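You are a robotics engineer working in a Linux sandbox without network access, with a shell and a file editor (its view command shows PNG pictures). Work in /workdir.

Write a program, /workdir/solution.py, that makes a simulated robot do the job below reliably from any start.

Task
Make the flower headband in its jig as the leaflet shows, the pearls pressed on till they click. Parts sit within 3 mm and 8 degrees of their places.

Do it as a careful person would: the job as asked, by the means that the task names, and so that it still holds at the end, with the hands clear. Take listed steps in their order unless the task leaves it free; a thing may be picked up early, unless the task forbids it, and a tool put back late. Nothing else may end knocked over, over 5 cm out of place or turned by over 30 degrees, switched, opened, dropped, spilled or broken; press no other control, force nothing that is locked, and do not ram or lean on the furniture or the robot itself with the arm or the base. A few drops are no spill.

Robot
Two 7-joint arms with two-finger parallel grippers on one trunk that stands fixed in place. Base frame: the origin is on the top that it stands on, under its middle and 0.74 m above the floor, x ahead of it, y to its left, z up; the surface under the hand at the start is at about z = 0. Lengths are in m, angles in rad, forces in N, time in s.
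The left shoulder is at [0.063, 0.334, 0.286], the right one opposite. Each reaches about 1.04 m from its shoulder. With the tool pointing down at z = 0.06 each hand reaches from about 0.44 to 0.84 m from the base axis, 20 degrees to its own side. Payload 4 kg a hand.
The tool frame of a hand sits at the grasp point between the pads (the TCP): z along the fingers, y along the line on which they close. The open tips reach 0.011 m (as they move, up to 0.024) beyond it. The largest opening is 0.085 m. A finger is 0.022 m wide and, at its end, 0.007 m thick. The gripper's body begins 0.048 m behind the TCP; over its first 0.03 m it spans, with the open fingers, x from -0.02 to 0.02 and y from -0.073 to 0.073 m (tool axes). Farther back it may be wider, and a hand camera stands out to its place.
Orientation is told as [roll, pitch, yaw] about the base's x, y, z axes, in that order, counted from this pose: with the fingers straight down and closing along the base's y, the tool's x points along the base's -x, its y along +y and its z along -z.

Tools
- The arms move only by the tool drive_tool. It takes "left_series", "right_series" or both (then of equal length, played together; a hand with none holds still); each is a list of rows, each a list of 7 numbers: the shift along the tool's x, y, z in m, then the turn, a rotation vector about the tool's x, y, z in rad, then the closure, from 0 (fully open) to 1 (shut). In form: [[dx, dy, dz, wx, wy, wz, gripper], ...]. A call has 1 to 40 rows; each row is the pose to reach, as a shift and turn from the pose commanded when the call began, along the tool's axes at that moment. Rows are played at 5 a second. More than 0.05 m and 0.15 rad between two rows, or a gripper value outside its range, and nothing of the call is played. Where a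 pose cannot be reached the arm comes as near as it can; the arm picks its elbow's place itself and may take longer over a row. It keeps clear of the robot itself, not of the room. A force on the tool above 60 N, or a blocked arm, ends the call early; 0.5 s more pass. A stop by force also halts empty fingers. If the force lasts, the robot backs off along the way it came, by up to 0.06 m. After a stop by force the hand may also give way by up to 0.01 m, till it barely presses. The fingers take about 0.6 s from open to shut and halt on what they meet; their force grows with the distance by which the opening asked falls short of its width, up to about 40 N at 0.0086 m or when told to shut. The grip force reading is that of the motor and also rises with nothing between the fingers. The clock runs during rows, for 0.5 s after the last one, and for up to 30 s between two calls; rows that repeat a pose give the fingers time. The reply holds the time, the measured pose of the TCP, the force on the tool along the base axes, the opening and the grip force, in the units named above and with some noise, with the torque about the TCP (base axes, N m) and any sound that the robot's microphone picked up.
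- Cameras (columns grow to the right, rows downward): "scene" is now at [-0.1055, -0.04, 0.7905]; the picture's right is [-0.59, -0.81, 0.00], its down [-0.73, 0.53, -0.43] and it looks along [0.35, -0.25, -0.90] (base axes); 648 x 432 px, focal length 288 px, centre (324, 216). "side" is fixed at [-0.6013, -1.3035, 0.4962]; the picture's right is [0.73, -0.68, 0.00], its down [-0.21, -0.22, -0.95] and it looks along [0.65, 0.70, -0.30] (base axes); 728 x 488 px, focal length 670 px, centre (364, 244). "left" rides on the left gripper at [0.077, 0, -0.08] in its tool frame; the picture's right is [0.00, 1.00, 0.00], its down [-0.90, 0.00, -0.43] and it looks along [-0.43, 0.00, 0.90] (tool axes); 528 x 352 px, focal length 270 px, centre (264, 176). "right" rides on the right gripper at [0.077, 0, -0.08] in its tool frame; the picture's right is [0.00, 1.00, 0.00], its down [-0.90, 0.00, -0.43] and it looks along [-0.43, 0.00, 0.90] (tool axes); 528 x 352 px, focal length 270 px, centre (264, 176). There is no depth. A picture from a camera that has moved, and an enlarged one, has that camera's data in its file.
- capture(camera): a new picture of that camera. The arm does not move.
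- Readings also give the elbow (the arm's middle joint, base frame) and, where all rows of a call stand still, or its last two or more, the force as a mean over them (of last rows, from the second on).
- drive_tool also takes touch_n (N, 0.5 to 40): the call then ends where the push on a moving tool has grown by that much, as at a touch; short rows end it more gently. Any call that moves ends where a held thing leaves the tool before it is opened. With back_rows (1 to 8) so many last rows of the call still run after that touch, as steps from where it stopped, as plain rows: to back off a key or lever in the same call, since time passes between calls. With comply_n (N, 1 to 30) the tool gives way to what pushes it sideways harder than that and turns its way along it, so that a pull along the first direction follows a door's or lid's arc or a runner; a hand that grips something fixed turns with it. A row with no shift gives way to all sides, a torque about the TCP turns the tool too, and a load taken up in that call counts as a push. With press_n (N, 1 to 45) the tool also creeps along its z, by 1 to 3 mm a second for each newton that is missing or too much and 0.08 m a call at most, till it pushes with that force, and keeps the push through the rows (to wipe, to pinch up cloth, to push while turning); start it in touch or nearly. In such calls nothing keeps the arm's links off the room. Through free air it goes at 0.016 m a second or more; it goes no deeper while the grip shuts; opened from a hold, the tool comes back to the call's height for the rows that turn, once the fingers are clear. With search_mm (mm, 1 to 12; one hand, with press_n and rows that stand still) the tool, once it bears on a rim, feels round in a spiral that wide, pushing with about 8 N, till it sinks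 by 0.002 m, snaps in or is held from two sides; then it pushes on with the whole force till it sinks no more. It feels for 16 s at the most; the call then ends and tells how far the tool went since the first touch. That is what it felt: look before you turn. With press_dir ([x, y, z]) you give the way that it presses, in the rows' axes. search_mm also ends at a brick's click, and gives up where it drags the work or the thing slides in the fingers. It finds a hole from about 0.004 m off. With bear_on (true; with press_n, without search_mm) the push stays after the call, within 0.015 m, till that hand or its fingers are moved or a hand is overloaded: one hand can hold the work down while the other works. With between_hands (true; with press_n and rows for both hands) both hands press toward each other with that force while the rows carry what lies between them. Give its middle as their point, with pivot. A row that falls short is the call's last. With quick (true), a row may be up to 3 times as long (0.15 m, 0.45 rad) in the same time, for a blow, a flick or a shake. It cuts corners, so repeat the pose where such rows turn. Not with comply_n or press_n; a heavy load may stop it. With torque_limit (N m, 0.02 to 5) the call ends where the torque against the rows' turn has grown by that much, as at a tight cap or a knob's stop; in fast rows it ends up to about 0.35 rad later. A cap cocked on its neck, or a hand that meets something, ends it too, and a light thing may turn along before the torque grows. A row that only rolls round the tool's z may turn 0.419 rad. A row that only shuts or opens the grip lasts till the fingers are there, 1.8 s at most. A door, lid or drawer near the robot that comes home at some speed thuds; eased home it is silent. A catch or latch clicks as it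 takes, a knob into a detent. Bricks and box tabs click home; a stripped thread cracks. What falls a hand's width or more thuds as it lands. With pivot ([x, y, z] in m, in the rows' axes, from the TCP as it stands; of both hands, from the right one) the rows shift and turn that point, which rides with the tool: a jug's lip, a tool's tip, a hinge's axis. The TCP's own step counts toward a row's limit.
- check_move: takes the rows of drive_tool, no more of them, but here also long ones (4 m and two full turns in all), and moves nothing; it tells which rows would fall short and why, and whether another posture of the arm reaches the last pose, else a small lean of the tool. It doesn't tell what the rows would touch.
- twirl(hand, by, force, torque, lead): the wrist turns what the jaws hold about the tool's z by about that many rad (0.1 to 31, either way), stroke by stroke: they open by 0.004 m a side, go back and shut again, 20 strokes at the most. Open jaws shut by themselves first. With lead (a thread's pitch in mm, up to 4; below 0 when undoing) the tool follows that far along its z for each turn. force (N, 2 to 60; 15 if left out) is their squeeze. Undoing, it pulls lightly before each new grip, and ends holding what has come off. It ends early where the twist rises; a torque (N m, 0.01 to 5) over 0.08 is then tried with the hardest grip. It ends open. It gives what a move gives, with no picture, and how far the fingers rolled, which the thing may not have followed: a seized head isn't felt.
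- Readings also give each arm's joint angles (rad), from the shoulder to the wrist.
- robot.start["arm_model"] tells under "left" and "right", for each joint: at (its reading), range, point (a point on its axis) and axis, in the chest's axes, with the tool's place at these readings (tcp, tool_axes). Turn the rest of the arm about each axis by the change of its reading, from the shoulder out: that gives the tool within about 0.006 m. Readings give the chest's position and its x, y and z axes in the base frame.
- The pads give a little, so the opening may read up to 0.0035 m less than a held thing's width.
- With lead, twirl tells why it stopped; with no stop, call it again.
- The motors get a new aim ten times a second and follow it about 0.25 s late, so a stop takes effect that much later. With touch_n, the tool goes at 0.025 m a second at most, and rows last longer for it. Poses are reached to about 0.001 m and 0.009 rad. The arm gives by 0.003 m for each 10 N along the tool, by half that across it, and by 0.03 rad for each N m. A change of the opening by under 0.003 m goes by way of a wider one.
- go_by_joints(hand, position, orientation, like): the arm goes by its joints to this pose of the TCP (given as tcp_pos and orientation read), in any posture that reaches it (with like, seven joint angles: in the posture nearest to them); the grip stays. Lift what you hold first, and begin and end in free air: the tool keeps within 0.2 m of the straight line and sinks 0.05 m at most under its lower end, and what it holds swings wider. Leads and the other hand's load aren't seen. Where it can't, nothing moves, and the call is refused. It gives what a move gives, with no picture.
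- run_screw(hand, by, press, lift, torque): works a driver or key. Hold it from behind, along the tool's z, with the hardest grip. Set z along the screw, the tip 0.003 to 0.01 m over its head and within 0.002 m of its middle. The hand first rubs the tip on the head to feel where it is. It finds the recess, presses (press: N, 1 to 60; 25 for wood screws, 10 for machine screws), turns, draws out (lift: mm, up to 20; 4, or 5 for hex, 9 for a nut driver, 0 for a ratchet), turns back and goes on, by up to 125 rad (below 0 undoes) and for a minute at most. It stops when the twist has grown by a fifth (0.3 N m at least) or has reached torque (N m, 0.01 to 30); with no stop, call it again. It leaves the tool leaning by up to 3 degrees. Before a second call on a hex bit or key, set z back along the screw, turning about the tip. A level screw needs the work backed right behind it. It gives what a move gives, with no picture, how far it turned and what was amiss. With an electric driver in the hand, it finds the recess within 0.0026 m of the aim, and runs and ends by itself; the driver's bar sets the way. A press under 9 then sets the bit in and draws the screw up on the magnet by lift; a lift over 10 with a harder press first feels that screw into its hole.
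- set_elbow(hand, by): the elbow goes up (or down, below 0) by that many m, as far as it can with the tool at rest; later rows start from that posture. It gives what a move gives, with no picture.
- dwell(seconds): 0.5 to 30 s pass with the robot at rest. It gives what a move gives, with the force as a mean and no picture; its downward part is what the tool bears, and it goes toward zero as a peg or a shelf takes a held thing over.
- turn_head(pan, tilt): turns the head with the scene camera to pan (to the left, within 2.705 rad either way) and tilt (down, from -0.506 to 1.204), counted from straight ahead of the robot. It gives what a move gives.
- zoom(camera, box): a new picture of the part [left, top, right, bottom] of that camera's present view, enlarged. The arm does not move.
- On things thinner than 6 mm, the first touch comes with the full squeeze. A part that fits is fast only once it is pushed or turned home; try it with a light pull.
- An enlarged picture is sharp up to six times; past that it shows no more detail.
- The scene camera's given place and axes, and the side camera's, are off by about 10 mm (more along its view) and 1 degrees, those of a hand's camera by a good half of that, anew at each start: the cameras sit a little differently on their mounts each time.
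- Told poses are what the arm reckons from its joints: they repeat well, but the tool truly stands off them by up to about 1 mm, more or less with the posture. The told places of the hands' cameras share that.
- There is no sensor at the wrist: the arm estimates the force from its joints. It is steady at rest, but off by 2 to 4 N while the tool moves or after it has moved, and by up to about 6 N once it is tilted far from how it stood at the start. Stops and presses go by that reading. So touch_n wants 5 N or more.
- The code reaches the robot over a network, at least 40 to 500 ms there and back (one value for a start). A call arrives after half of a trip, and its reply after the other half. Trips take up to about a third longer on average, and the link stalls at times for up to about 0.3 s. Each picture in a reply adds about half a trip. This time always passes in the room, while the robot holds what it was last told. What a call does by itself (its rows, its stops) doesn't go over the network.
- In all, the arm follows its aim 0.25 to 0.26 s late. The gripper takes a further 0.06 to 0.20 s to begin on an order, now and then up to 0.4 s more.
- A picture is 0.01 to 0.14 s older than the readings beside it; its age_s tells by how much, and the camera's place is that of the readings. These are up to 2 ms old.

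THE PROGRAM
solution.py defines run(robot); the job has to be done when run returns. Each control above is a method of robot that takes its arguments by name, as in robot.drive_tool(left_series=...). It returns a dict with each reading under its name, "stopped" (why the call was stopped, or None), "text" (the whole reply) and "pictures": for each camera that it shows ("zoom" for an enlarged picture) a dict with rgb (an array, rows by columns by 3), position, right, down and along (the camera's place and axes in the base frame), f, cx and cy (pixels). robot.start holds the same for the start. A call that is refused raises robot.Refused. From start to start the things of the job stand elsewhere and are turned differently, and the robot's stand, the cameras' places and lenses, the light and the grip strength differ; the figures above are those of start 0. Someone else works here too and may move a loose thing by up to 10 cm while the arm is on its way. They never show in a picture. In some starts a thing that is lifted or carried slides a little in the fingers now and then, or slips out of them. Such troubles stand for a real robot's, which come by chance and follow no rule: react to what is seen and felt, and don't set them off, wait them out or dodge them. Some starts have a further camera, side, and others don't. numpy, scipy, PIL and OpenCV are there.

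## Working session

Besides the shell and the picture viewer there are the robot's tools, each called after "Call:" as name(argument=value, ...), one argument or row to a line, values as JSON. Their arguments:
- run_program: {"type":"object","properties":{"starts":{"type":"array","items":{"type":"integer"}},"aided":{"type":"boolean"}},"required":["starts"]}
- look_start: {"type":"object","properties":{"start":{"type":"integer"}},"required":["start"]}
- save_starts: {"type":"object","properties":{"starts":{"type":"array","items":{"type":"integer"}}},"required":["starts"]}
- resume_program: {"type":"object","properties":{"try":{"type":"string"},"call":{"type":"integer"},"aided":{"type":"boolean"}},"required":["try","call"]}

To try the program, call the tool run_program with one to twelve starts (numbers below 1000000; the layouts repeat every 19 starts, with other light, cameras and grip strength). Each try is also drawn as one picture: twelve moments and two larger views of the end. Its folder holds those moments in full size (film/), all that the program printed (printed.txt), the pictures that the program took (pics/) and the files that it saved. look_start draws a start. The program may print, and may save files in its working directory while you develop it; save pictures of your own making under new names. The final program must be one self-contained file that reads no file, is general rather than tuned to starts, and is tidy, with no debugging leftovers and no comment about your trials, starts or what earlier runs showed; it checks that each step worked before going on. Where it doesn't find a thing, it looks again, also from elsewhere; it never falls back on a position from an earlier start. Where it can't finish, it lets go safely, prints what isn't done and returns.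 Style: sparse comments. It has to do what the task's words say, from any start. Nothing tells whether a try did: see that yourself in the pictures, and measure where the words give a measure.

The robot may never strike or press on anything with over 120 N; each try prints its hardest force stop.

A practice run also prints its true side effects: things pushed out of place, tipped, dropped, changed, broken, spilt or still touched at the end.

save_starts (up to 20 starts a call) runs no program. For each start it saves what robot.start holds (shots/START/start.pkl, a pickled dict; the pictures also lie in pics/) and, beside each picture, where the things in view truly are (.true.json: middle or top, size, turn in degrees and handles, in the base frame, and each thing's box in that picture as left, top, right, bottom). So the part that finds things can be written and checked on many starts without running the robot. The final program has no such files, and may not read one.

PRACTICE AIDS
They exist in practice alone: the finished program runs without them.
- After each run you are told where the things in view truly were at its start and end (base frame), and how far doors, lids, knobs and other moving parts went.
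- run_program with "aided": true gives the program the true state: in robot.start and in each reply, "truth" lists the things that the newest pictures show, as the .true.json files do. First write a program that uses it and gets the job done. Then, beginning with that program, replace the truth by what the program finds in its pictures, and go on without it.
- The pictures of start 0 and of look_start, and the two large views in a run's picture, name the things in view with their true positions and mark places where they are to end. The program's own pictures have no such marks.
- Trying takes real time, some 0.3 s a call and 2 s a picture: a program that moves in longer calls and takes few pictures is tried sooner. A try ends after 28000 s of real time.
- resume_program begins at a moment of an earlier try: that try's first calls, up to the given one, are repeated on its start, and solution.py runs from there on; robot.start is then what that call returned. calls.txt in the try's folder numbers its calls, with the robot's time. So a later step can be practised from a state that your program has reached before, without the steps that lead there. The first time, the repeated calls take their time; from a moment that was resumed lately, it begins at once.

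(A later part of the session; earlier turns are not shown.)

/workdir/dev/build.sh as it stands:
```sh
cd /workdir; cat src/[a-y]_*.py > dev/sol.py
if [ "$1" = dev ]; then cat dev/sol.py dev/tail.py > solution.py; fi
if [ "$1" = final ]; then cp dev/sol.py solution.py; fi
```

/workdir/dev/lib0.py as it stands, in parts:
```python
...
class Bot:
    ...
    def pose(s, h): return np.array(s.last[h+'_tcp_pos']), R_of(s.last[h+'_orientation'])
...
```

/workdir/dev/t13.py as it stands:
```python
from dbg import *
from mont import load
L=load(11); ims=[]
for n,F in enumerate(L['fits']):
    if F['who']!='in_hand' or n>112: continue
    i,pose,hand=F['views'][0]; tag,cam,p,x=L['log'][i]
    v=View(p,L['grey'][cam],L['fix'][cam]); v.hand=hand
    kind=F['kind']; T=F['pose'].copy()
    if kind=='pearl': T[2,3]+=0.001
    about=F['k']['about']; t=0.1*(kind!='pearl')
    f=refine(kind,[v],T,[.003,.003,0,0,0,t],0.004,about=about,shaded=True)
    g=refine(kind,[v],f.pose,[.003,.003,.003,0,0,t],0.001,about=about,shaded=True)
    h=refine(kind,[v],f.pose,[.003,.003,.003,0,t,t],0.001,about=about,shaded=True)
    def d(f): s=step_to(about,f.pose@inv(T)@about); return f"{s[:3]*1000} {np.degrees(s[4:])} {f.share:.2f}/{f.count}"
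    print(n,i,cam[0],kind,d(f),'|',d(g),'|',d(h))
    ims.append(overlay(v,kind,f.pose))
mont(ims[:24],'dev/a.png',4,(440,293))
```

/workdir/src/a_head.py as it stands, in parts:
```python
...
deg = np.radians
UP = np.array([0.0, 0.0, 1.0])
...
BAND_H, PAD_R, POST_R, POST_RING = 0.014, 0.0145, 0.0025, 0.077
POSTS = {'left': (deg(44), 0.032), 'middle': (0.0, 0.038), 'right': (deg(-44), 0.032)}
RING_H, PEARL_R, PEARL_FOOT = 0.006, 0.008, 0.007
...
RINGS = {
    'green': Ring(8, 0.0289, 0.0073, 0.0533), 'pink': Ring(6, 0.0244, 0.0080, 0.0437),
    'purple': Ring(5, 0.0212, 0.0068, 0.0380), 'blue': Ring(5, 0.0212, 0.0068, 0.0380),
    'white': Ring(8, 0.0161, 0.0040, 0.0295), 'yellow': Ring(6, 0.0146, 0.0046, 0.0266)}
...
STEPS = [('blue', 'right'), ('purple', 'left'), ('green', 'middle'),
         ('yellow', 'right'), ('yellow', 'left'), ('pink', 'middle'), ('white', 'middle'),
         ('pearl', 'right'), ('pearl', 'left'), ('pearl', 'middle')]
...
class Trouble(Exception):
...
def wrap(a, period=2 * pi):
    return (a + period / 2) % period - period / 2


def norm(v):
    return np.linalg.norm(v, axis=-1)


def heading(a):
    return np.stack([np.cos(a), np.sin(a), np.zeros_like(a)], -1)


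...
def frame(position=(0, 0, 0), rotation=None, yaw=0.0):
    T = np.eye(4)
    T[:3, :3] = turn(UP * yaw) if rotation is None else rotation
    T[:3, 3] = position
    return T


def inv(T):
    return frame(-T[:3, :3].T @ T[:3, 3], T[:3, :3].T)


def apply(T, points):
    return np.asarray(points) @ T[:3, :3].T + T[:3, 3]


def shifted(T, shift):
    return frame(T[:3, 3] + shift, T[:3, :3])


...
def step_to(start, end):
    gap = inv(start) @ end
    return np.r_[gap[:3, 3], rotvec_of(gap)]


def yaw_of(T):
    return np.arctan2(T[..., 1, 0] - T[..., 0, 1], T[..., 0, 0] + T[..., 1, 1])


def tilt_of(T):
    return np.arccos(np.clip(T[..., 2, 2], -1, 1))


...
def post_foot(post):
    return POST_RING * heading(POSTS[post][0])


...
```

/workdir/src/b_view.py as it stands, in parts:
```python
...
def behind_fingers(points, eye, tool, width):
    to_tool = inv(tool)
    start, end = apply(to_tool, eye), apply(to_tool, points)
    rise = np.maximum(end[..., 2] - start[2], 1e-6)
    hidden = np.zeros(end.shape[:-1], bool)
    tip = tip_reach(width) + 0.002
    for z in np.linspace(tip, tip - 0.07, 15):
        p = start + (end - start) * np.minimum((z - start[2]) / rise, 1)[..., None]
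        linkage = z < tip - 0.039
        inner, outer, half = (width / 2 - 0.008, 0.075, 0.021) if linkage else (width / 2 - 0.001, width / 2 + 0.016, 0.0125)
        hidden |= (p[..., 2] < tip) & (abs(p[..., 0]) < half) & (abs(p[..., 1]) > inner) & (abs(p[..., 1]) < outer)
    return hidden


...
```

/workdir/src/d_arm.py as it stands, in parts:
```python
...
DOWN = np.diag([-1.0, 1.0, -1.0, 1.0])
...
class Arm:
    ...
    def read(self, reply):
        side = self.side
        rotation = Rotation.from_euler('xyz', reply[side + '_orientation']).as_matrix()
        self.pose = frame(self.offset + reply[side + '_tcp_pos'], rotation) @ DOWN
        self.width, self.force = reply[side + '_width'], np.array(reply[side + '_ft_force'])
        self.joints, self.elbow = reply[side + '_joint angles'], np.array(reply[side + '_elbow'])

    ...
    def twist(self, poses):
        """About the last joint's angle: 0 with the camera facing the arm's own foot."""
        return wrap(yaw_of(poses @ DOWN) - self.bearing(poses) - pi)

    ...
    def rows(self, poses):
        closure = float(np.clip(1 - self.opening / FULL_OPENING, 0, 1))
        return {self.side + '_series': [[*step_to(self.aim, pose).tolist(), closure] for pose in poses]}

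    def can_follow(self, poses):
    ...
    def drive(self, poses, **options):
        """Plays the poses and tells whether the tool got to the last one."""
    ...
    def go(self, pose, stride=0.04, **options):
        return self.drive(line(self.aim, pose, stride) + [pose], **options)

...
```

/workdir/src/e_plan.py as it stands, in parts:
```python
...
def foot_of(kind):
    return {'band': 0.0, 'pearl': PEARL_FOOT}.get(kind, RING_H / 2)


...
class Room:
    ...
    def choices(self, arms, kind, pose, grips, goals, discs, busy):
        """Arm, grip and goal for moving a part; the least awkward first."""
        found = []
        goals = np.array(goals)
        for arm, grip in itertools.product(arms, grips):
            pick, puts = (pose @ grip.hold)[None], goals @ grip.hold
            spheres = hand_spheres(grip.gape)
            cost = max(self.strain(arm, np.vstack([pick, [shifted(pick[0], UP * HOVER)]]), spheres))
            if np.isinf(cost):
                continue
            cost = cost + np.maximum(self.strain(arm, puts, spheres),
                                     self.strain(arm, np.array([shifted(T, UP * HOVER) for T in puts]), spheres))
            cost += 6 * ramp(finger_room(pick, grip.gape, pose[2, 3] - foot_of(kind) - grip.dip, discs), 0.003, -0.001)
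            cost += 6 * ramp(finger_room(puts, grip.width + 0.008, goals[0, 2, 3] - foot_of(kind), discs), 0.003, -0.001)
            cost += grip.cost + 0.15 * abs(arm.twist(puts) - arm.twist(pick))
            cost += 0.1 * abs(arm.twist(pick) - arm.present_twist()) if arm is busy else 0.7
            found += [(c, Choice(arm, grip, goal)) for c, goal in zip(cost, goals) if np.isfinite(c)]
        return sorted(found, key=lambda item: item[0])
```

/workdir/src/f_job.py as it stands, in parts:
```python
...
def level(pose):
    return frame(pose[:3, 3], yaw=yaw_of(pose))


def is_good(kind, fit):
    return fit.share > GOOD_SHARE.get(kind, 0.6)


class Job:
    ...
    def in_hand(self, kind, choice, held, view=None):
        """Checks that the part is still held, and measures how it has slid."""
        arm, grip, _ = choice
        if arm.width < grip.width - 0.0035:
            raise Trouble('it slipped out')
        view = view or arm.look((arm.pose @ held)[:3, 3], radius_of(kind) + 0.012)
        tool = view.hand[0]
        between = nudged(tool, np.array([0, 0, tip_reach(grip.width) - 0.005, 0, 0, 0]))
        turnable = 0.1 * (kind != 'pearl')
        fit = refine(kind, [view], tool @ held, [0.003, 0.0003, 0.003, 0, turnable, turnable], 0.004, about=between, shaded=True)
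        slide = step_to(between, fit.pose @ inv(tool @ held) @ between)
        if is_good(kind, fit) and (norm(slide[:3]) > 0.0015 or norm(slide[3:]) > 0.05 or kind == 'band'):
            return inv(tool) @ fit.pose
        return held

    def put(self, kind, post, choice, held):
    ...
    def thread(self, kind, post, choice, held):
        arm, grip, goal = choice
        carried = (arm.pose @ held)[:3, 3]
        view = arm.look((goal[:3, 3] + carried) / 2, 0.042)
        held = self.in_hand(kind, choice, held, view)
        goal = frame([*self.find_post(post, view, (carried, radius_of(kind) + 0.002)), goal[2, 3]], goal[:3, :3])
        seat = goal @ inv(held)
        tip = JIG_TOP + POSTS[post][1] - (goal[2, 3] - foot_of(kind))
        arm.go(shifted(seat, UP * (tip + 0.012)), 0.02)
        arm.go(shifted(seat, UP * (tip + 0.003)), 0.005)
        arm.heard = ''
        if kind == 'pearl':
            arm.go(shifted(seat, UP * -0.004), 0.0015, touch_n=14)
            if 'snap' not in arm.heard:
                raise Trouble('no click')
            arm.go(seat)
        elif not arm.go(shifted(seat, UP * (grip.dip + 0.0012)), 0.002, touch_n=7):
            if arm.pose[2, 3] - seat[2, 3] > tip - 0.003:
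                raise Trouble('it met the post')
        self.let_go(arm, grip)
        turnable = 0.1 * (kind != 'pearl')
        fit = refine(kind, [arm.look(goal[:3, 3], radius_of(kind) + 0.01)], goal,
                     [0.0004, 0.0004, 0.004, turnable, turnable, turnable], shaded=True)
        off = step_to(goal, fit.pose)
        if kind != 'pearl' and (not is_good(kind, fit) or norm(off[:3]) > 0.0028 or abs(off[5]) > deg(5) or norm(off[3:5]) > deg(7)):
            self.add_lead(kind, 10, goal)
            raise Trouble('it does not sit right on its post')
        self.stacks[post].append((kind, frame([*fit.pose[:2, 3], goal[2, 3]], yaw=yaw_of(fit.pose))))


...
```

View /workdir/dev/a.png

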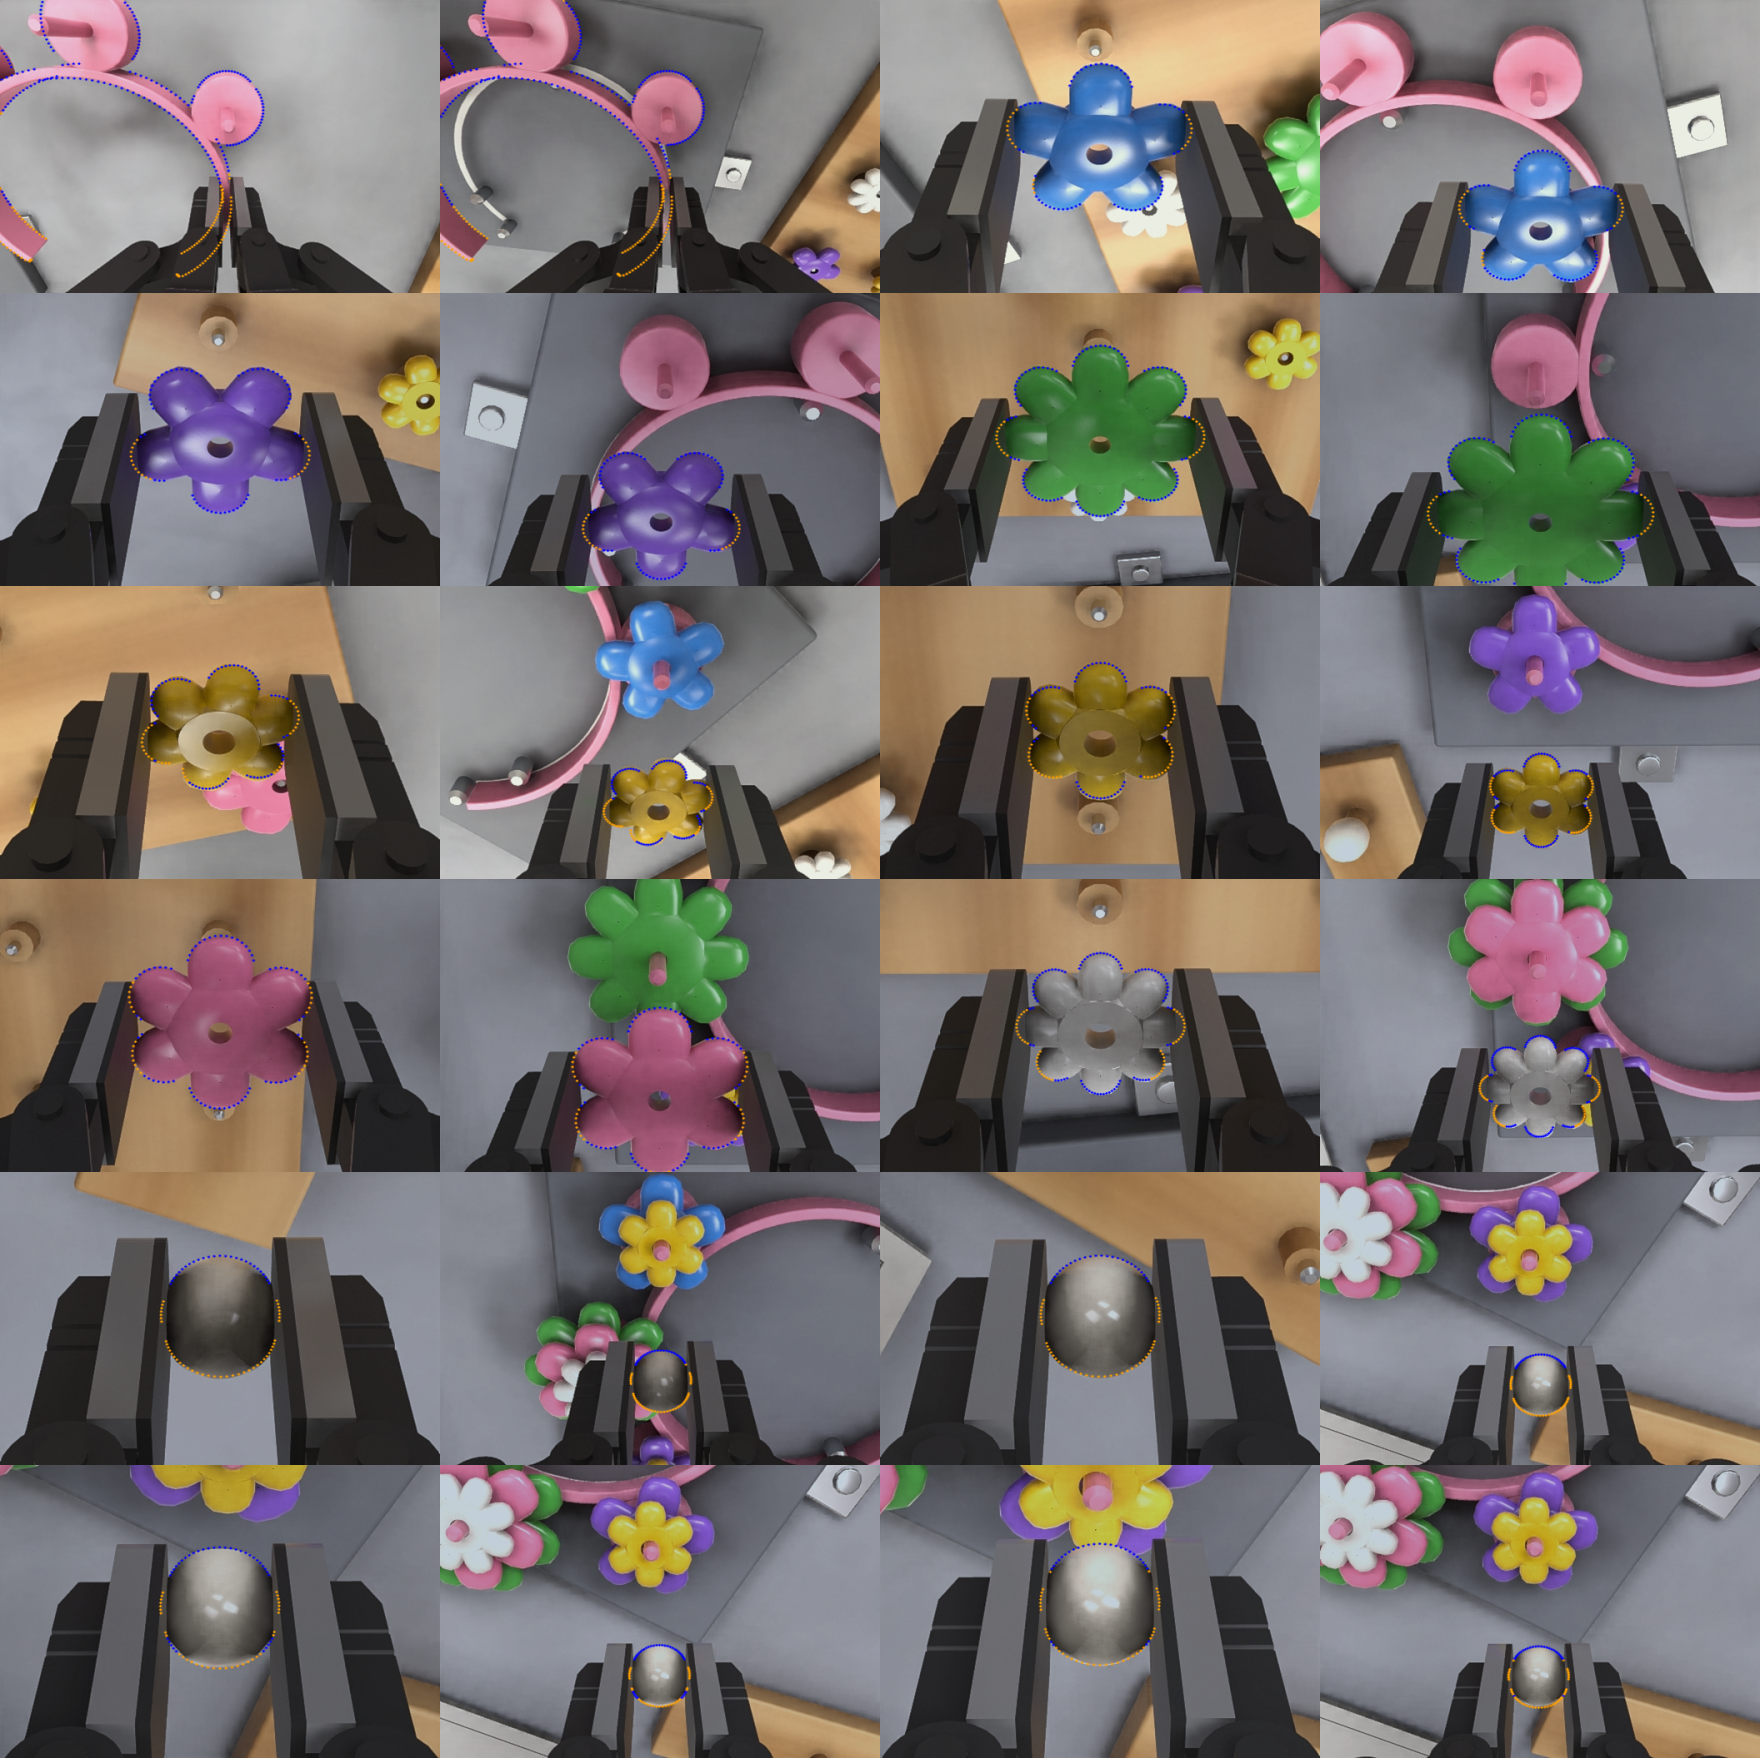

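```bash
cd /workdir; python3 - <<'EOF'
def sub(p,a,b):
    s=open(p).read(); assert s.count(a)==1,(p,a,s.count(a)); open(p,'w').write(s.replace(a,b))
sub('src/b_view.py',"""        inner, outer, half = (width / 2 - 0.008, 0.075, 0.021) if linkage else (width / 2 - 0.001, width / 2 + 0.016, 0.0125)
""","""        inner = min(width / 2 - 0.0005, 0.058 + z)
        outer, half = (0.075, 0.021) if linkage else (width / 2 + 0.016, 0.0125)
""")
sub('src/d_arm.py',"""        return {self.side + '_series': [[*step_to(self.aim, pose).tolist(), closure] for pose in poses]}
""","""        steps = np.array([step_to(self.aim, pose) for pose in poses])
        for before, step in zip(steps, steps[1:]):
            if norm(step[3:] - before[3:]) > pi:
                step[3:] *= 1 - 2 * pi / norm(step[3:])
        return {self.side + '_series': [[*step, closure] for step in steps.tolist()]}
""")
sub('src/f_job.py',"""        fit = refine(kind, [view], tool @ held, [0.003, 0.0003, 0.003, 0, turnable, turnable], 0.004, about=between, shaded=True)
        slide = step_to(between, fit.pose @ inv(tool @ held) @ between)
        if is_good(kind, fit) and (norm(slide[:3]) > 0.0015 or norm(slide[3:]) > 0.05 or kind == 'band'):
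            return inv(tool) @ fit.pose
        return held
""","""        fit = refine(kind, [view], tool @ held, [0.003, 0.001, 0, 0, 0, turnable], 0.004, about=between, shaded=True)
        if kind == 'band' or not is_good(kind, fit) or norm(step_to(tool @ held, fit.pose)[:3]) > 0.001:
            fit = refine(kind, [view], tool @ held, [0.003, 0.001, 0.003, 0, turnable, turnable], 0.006, about=between, shaded=True)
        return inv(tool) @ fit.pose if is_good(kind, fit) else held
""")
sub('src/f_job.py',"""        arm.heard = ''
        if kind == 'pearl':
            arm.go(shifted(seat, UP * -0.004), 0.0015, touch_n=14)
            if 'snap' not in arm.heard:
                raise Trouble('no click')
            arm.go(seat)
        elif not arm.go(shifted(seat, UP * (grip.dip + 0.0012)), 0.002, touch_n=7):
            if arm.pose[2, 3] - seat[2, 3] > tip - 0.003:
                raise Trouble('it met the post')
""","""        arm.heard = ''
        low = 0.0015 if kind == 'pearl' else grip.dip + 0.0012
        arm.go(shifted(seat, UP * low), 0.0015, touch_n=6)
        if arm.pose[2, 3] - seat[2, 3] > max(tip - 0.0025, low + 0.0015):
            print('searching')
            arm.drive([arm.aim] * 2, press_n=8, search_mm=4)
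            if arm.pose[2, 3] - seat[2, 3] > max(tip - 0.0025, low + 0.0015):
                raise Trouble('it met the post')
            seat = frame([*arm.pose[:2, 3], seat[2, 3]], seat[:3, :3])
        if kind == 'pearl':
            if 'snap' not in arm.heard:
                arm.go(shifted(seat, UP * -0.005), 0.0015, touch_n=14)
            if 'snap' not in arm.heard:
                raise Trouble('no click')
            arm.go(seat)
""")
sub('src/e_plan.py',"if arm is busy else 0.7","if arm is busy else 1.2")
EOF
cat > dev/tail.py <<'EOF'


# ======== development logging only
import pickle as _pk, time as _tm, traceback as _tb, sys as _sys, builtins as _bi
np.set_printoptions(precision=2, suppress=True, linewidth=220)
_LOG = []; _S = {'tag': '', 'truth': [], 't': 0, 'n': 0}; _OUT = open('log.txt', 'w', buffering=1)
def _p(*a): _bi.print(*a, file=_OUT)
def print(*a): _p('!!', *a); _bi.print(f"#{_S['n']}", *a)
_NAMES = {'band': 'headband', 'green': 'leaf ring', 'pink': 'large petal ring', 'white': 'small petal ring', 'yellow': 'small petal ring', 'blue': 'medium petal ring', 'purple': 'medium petal ring', 'pearl': 'snap pearl'}
def _near(kind, p):
    c = [t for t in _S['truth'] if t['name'] == _NAMES.get(kind)]
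    if not c: return None, None
    t = min(c, key=lambda t: norm(np.array(t['centre']) - p)); q = np.array(t['centre'])
    if kind == 'band': q = q - 0.022 * heading(deg(t['yaw'] + 90)) - [0, 0, .019]
    return t, q
def _truth(kind, p):
    t, q = _near(kind, p)
    return f" | truth d={(p - q) * 1000} yaw={t['yaw']} tilt={t['tilt']}" if t else ''
class _Spy:
    def __init__(s, r): s._r = r; s.start = r.start; s.Refused = r.Refused; s.n = 0
    def __getattr__(s, name):
        def call(**kw):
            try: r = getattr(s._r, name)(**kw)
            except s.Refused as e: _p(f'  refused {name}: {e}'); raise
            s.n += 1; _S['n'] = s.n
            _S['truth'] = r.get('truth', _S['truth']); _S['t'] = r.get('time_s', _S['t'])
            who = _sys._getframe(2).f_code.co_name
            if name == 'drive_tool':
                h = 'left' if 'left_series' in kw else 'right'; opts = {k: v for k, v in kw.items() if 'series' not in k}
                odd = [l for l in r['text'].split('\n') if ' out of reach' in l or 'heard' in l or 'short' in l or 'search' in l or 'felt' in l]
                _p(f"  #{s.n} t={r['time_s']} {h[0]} n={len(kw[h + '_series'])} p={np.array(r[h + '_tcp_pos']) * 1000} w={r[h + '_width'] * 1000:.1f} F={r[h + '_ft_force']} q={np.array(r[h + '_joint angles'])} el={np.array(r[h + '_elbow'])} {opts or ''} {r['stopped'] or ''} {odd or ''}")
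                if 'search_mm' in kw: _p(r['text'])
            elif name == 'check_move':
                if 'every row is in' not in r['text']: _p(f"  #{s.n} check: {r['text'][:300]}")
            elif name in ('zoom', 'capture'):
                p = r['pictures']['zoom' if name == 'zoom' else kw['camera']]
                _LOG.append((f"{_S['tag']} {who}", kw['camera'], {**p, 'rgb': cv2.imencode('.png', p['rgb'])[1]}, {'call': s.n, 'truth': _S['truth']})); _p(f"  #{s.n} pic {len(_LOG) - 1} {kw['camera']} {who}")
            else: _p(f"  #{s.n} {name} {kw} {r['stopped']}")
            return r
        return call
_refine = refine; _FITS = []
def refine(kind, views, pose, spread, *a, **k):
    before = [v.pose.copy() for v in views]
    f = _refine(kind, views, pose, spread, *a, **k); ab = k.get('about', pose); d = step_to(ab, f.pose @ inv(pose) @ ab)
    _FITS.append(dict(kind=kind, who=_sys._getframe(1).f_code.co_name, views=[(next((i for i, l in list(enumerate(_LOG))[::-1] if np.allclose(l[2]['position'], v.told[:3, 3]) and l[2]['f'] == v.f), None), b, v.hand) for v, b in zip(views, before)], pose=pose, spread=spread, a=a, k=k, out=tuple(f)))
    _p(f"    fit{len(_FITS) - 1} {_sys._getframe(1).f_code.co_name} {kind} x{len(views)} p={f.pose[:3, 3] * 1000} yaw={np.degrees(yaw_of(f.pose)):.1f} d={d[:3] * 1000} {np.degrees(d[3:])} share={f.share:.2f}/{f.count}", f.fix * 1000 if len(f.fix) else '', _truth(kind, f.pose[:3, 3]))
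    return f
def _wrap(cls, name, before=None, after=None):
    fn = getattr(cls, name)
    def w(self, *a, **k):
        if before: before(self, *a, **k)
        r = fn(self, *a, **k)
        if after: after(self, r, *a, **k)
        return r
    setattr(cls, name, w)
def _step(job, kind, post):
    _S['tag'] = kind; _p(f"== {kind} {post} t={_S['t']} call={job.robot.n} leads", [(round(float(s), 2), *(p[:2, 3] * 1000).round().astype(int).tolist()) for s, p in job.leads[kind]])
_wrap(Job, 'do_step', _step)
_wrap(Job, 'plan', after=lambda job, c, kind, post, pose: _p(f"  plan {c.arm.side} lean={np.degrees(tilt_of(c.grip.hold @ DOWN)):.0f} hold={c.grip.hold[:3, 3] * 1000} w={c.grip.width} twist={np.degrees(c.arm.twist(pose @ c.grip.hold)):.0f}->{np.degrees(c.arm.twist(c.goal @ c.grip.hold)):.0f}"))
_wrap(Arm, 'go', after=lambda arm, r, pose, *a, **k: _p(f"      err={(arm.pose[:3, 3] - pose[:3, 3]) * 1000} {np.degrees(step_to(pose, arm.pose)[3:])}"))
def _score(job):
    jig = job.room.jig; out = []; level = {p: 0 for p in POSTS}
    for kind, post in [('band', None)] + STEPS:
        goal = jig[:3, 3] if kind == 'band' else apply(jig, post_foot(post) + UP * (BAND_H + RING_H * level[post] + foot_of(kind)))
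        if post: level[post] += 1
        t, q = _near(kind, goal)
        if not t: out.append(f'{kind}:?'); continue
        dy = 0 if kind == 'pearl' else np.degrees(wrap(deg(t['yaw']) - yaw_of(jig) + pi / 2, 2 * pi / (RINGS[kind].petals if post else 1)))
        out.append(f"{kind[:3]} {norm((q - goal)[:2]) * 1000:.1f}/{(q - goal)[2] * 1000:.0f}/{dy:.0f}/{t['tilt']}")
    return '; '.join(out)
_run = run
def run(robot):
    t0 = _tm.time(); c0 = _tm.process_time(); jobs = []
    _wrap(Job, 'make', lambda job: jobs.append(job))
    spy = _Spy(robot)
    try:
        _run(spy)
        if 'truth' in robot.start:
            spy.capture(camera='scene'); print('SCORE', _score(jobs[0]))
    except BaseException:
        _p(_tb.format_exc()); raise
    finally:
        j = jobs[0]
        _pk.dump(dict(log=_LOG, fits=_FITS, grey={**{a.side: a.grey for a in j.arms}, 'scene': j.scene_grey}, fix={a.side: a.fix for a in j.arms}, jig=j.room.jig, leaflet=j.room.leaflet), open('log.pkl', 'wb'))
        print(f'END todo={len(j.todo)} real={_tm.time() - t0:.0f}s cpu={_tm.process_time() - c0:.0f}s')
EOF
sh dev/build.sh dev; python3 dev/t13.py | grep pearl
```

```text
83 69 l pearl [ 1.02  0.06 -0.  ] [-0. -0.] 1.00/58 | [ 1.76  0.05 -0.99] [-0. -0.] 0.97/56 | [ 1.76  0.05 -0.99] [-0. -0.] 0.97/56
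84 70 l pearl [0.55 0.08 0.  ] [0. 0.] 0.95/55 | [-0.15  0.07  0.96] [0. 0.] 0.93/54 | [-0.15  0.07  0.96] [0. 0.] 0.93/54
91 75 l pearl [ 1.13  0.01 -0.  ] [-0.  0.] 1.00/56 | [ 1.69  0.01 -0.78] [-0. -0.] 1.00/56 | [ 1.69  0.01 -0.78] [-0. -0.] 1.00/56
92 76 l pearl [ 0.46 -0.02  0.  ] [-0. -0.] 0.79/44 | [-0.56 -0.03  1.57] [ 0. -0.] 0.91/51 | [-0.56 -0.03  1.57] [ 0. -0.] 0.91/51
97 80 l pearl [ 1.42 -0.02  0.  ] [0. 0.] 0.95/55 | [ 0.45 -0.02  1.44] [0. 0.] 0.95/55 | [ 0.45 -0.02  1.44] [0. 0.] 0.95/55
98 81 l pearl [ 1.31 -0.01  0.  ] [0. 0.] 0.90/52 | [ 0.31 -0.03  1.59] [0. 0.] 0.93/54 | [ 0.31 -0.03  1.59] [0. 0.] 0.93/54
103 85 l pearl [ 2.   -0.01  0.  ] [0. 0.] 0.96/54 | [ 1.42 -0.01  0.79] [0. 0.] 0.96/54 | [ 1.42 -0.01  0.79] [0. 0.] 0.96/54
104 86 l pearl [0.57 0.01 0.  ] [0. 0.] 0.75/42 | [-1.21  0.01  2.7 ] [0. 0.] 0.91/51 | [-1.21  0.01  2.7 ] [0. 0.] 0.91/51
110 90 l pearl [ 0.79 -0.03 -0.  ] [0. 0.] 0.93/54 | [ 1.27 -0.02 -0.66] [0. 0.] 0.93/54 | [ 1.27 -0.02 -0.66] [0. 0.] 0.93/54
111 91 l pearl [0.57 0.07 0.  ] [0. 0.] 0.76/44 | [-1.15  0.02  2.55] [0. 0.] 0.88/51 | [-1.15  0.02  2.55] [0. 0.] 0.88/51
```

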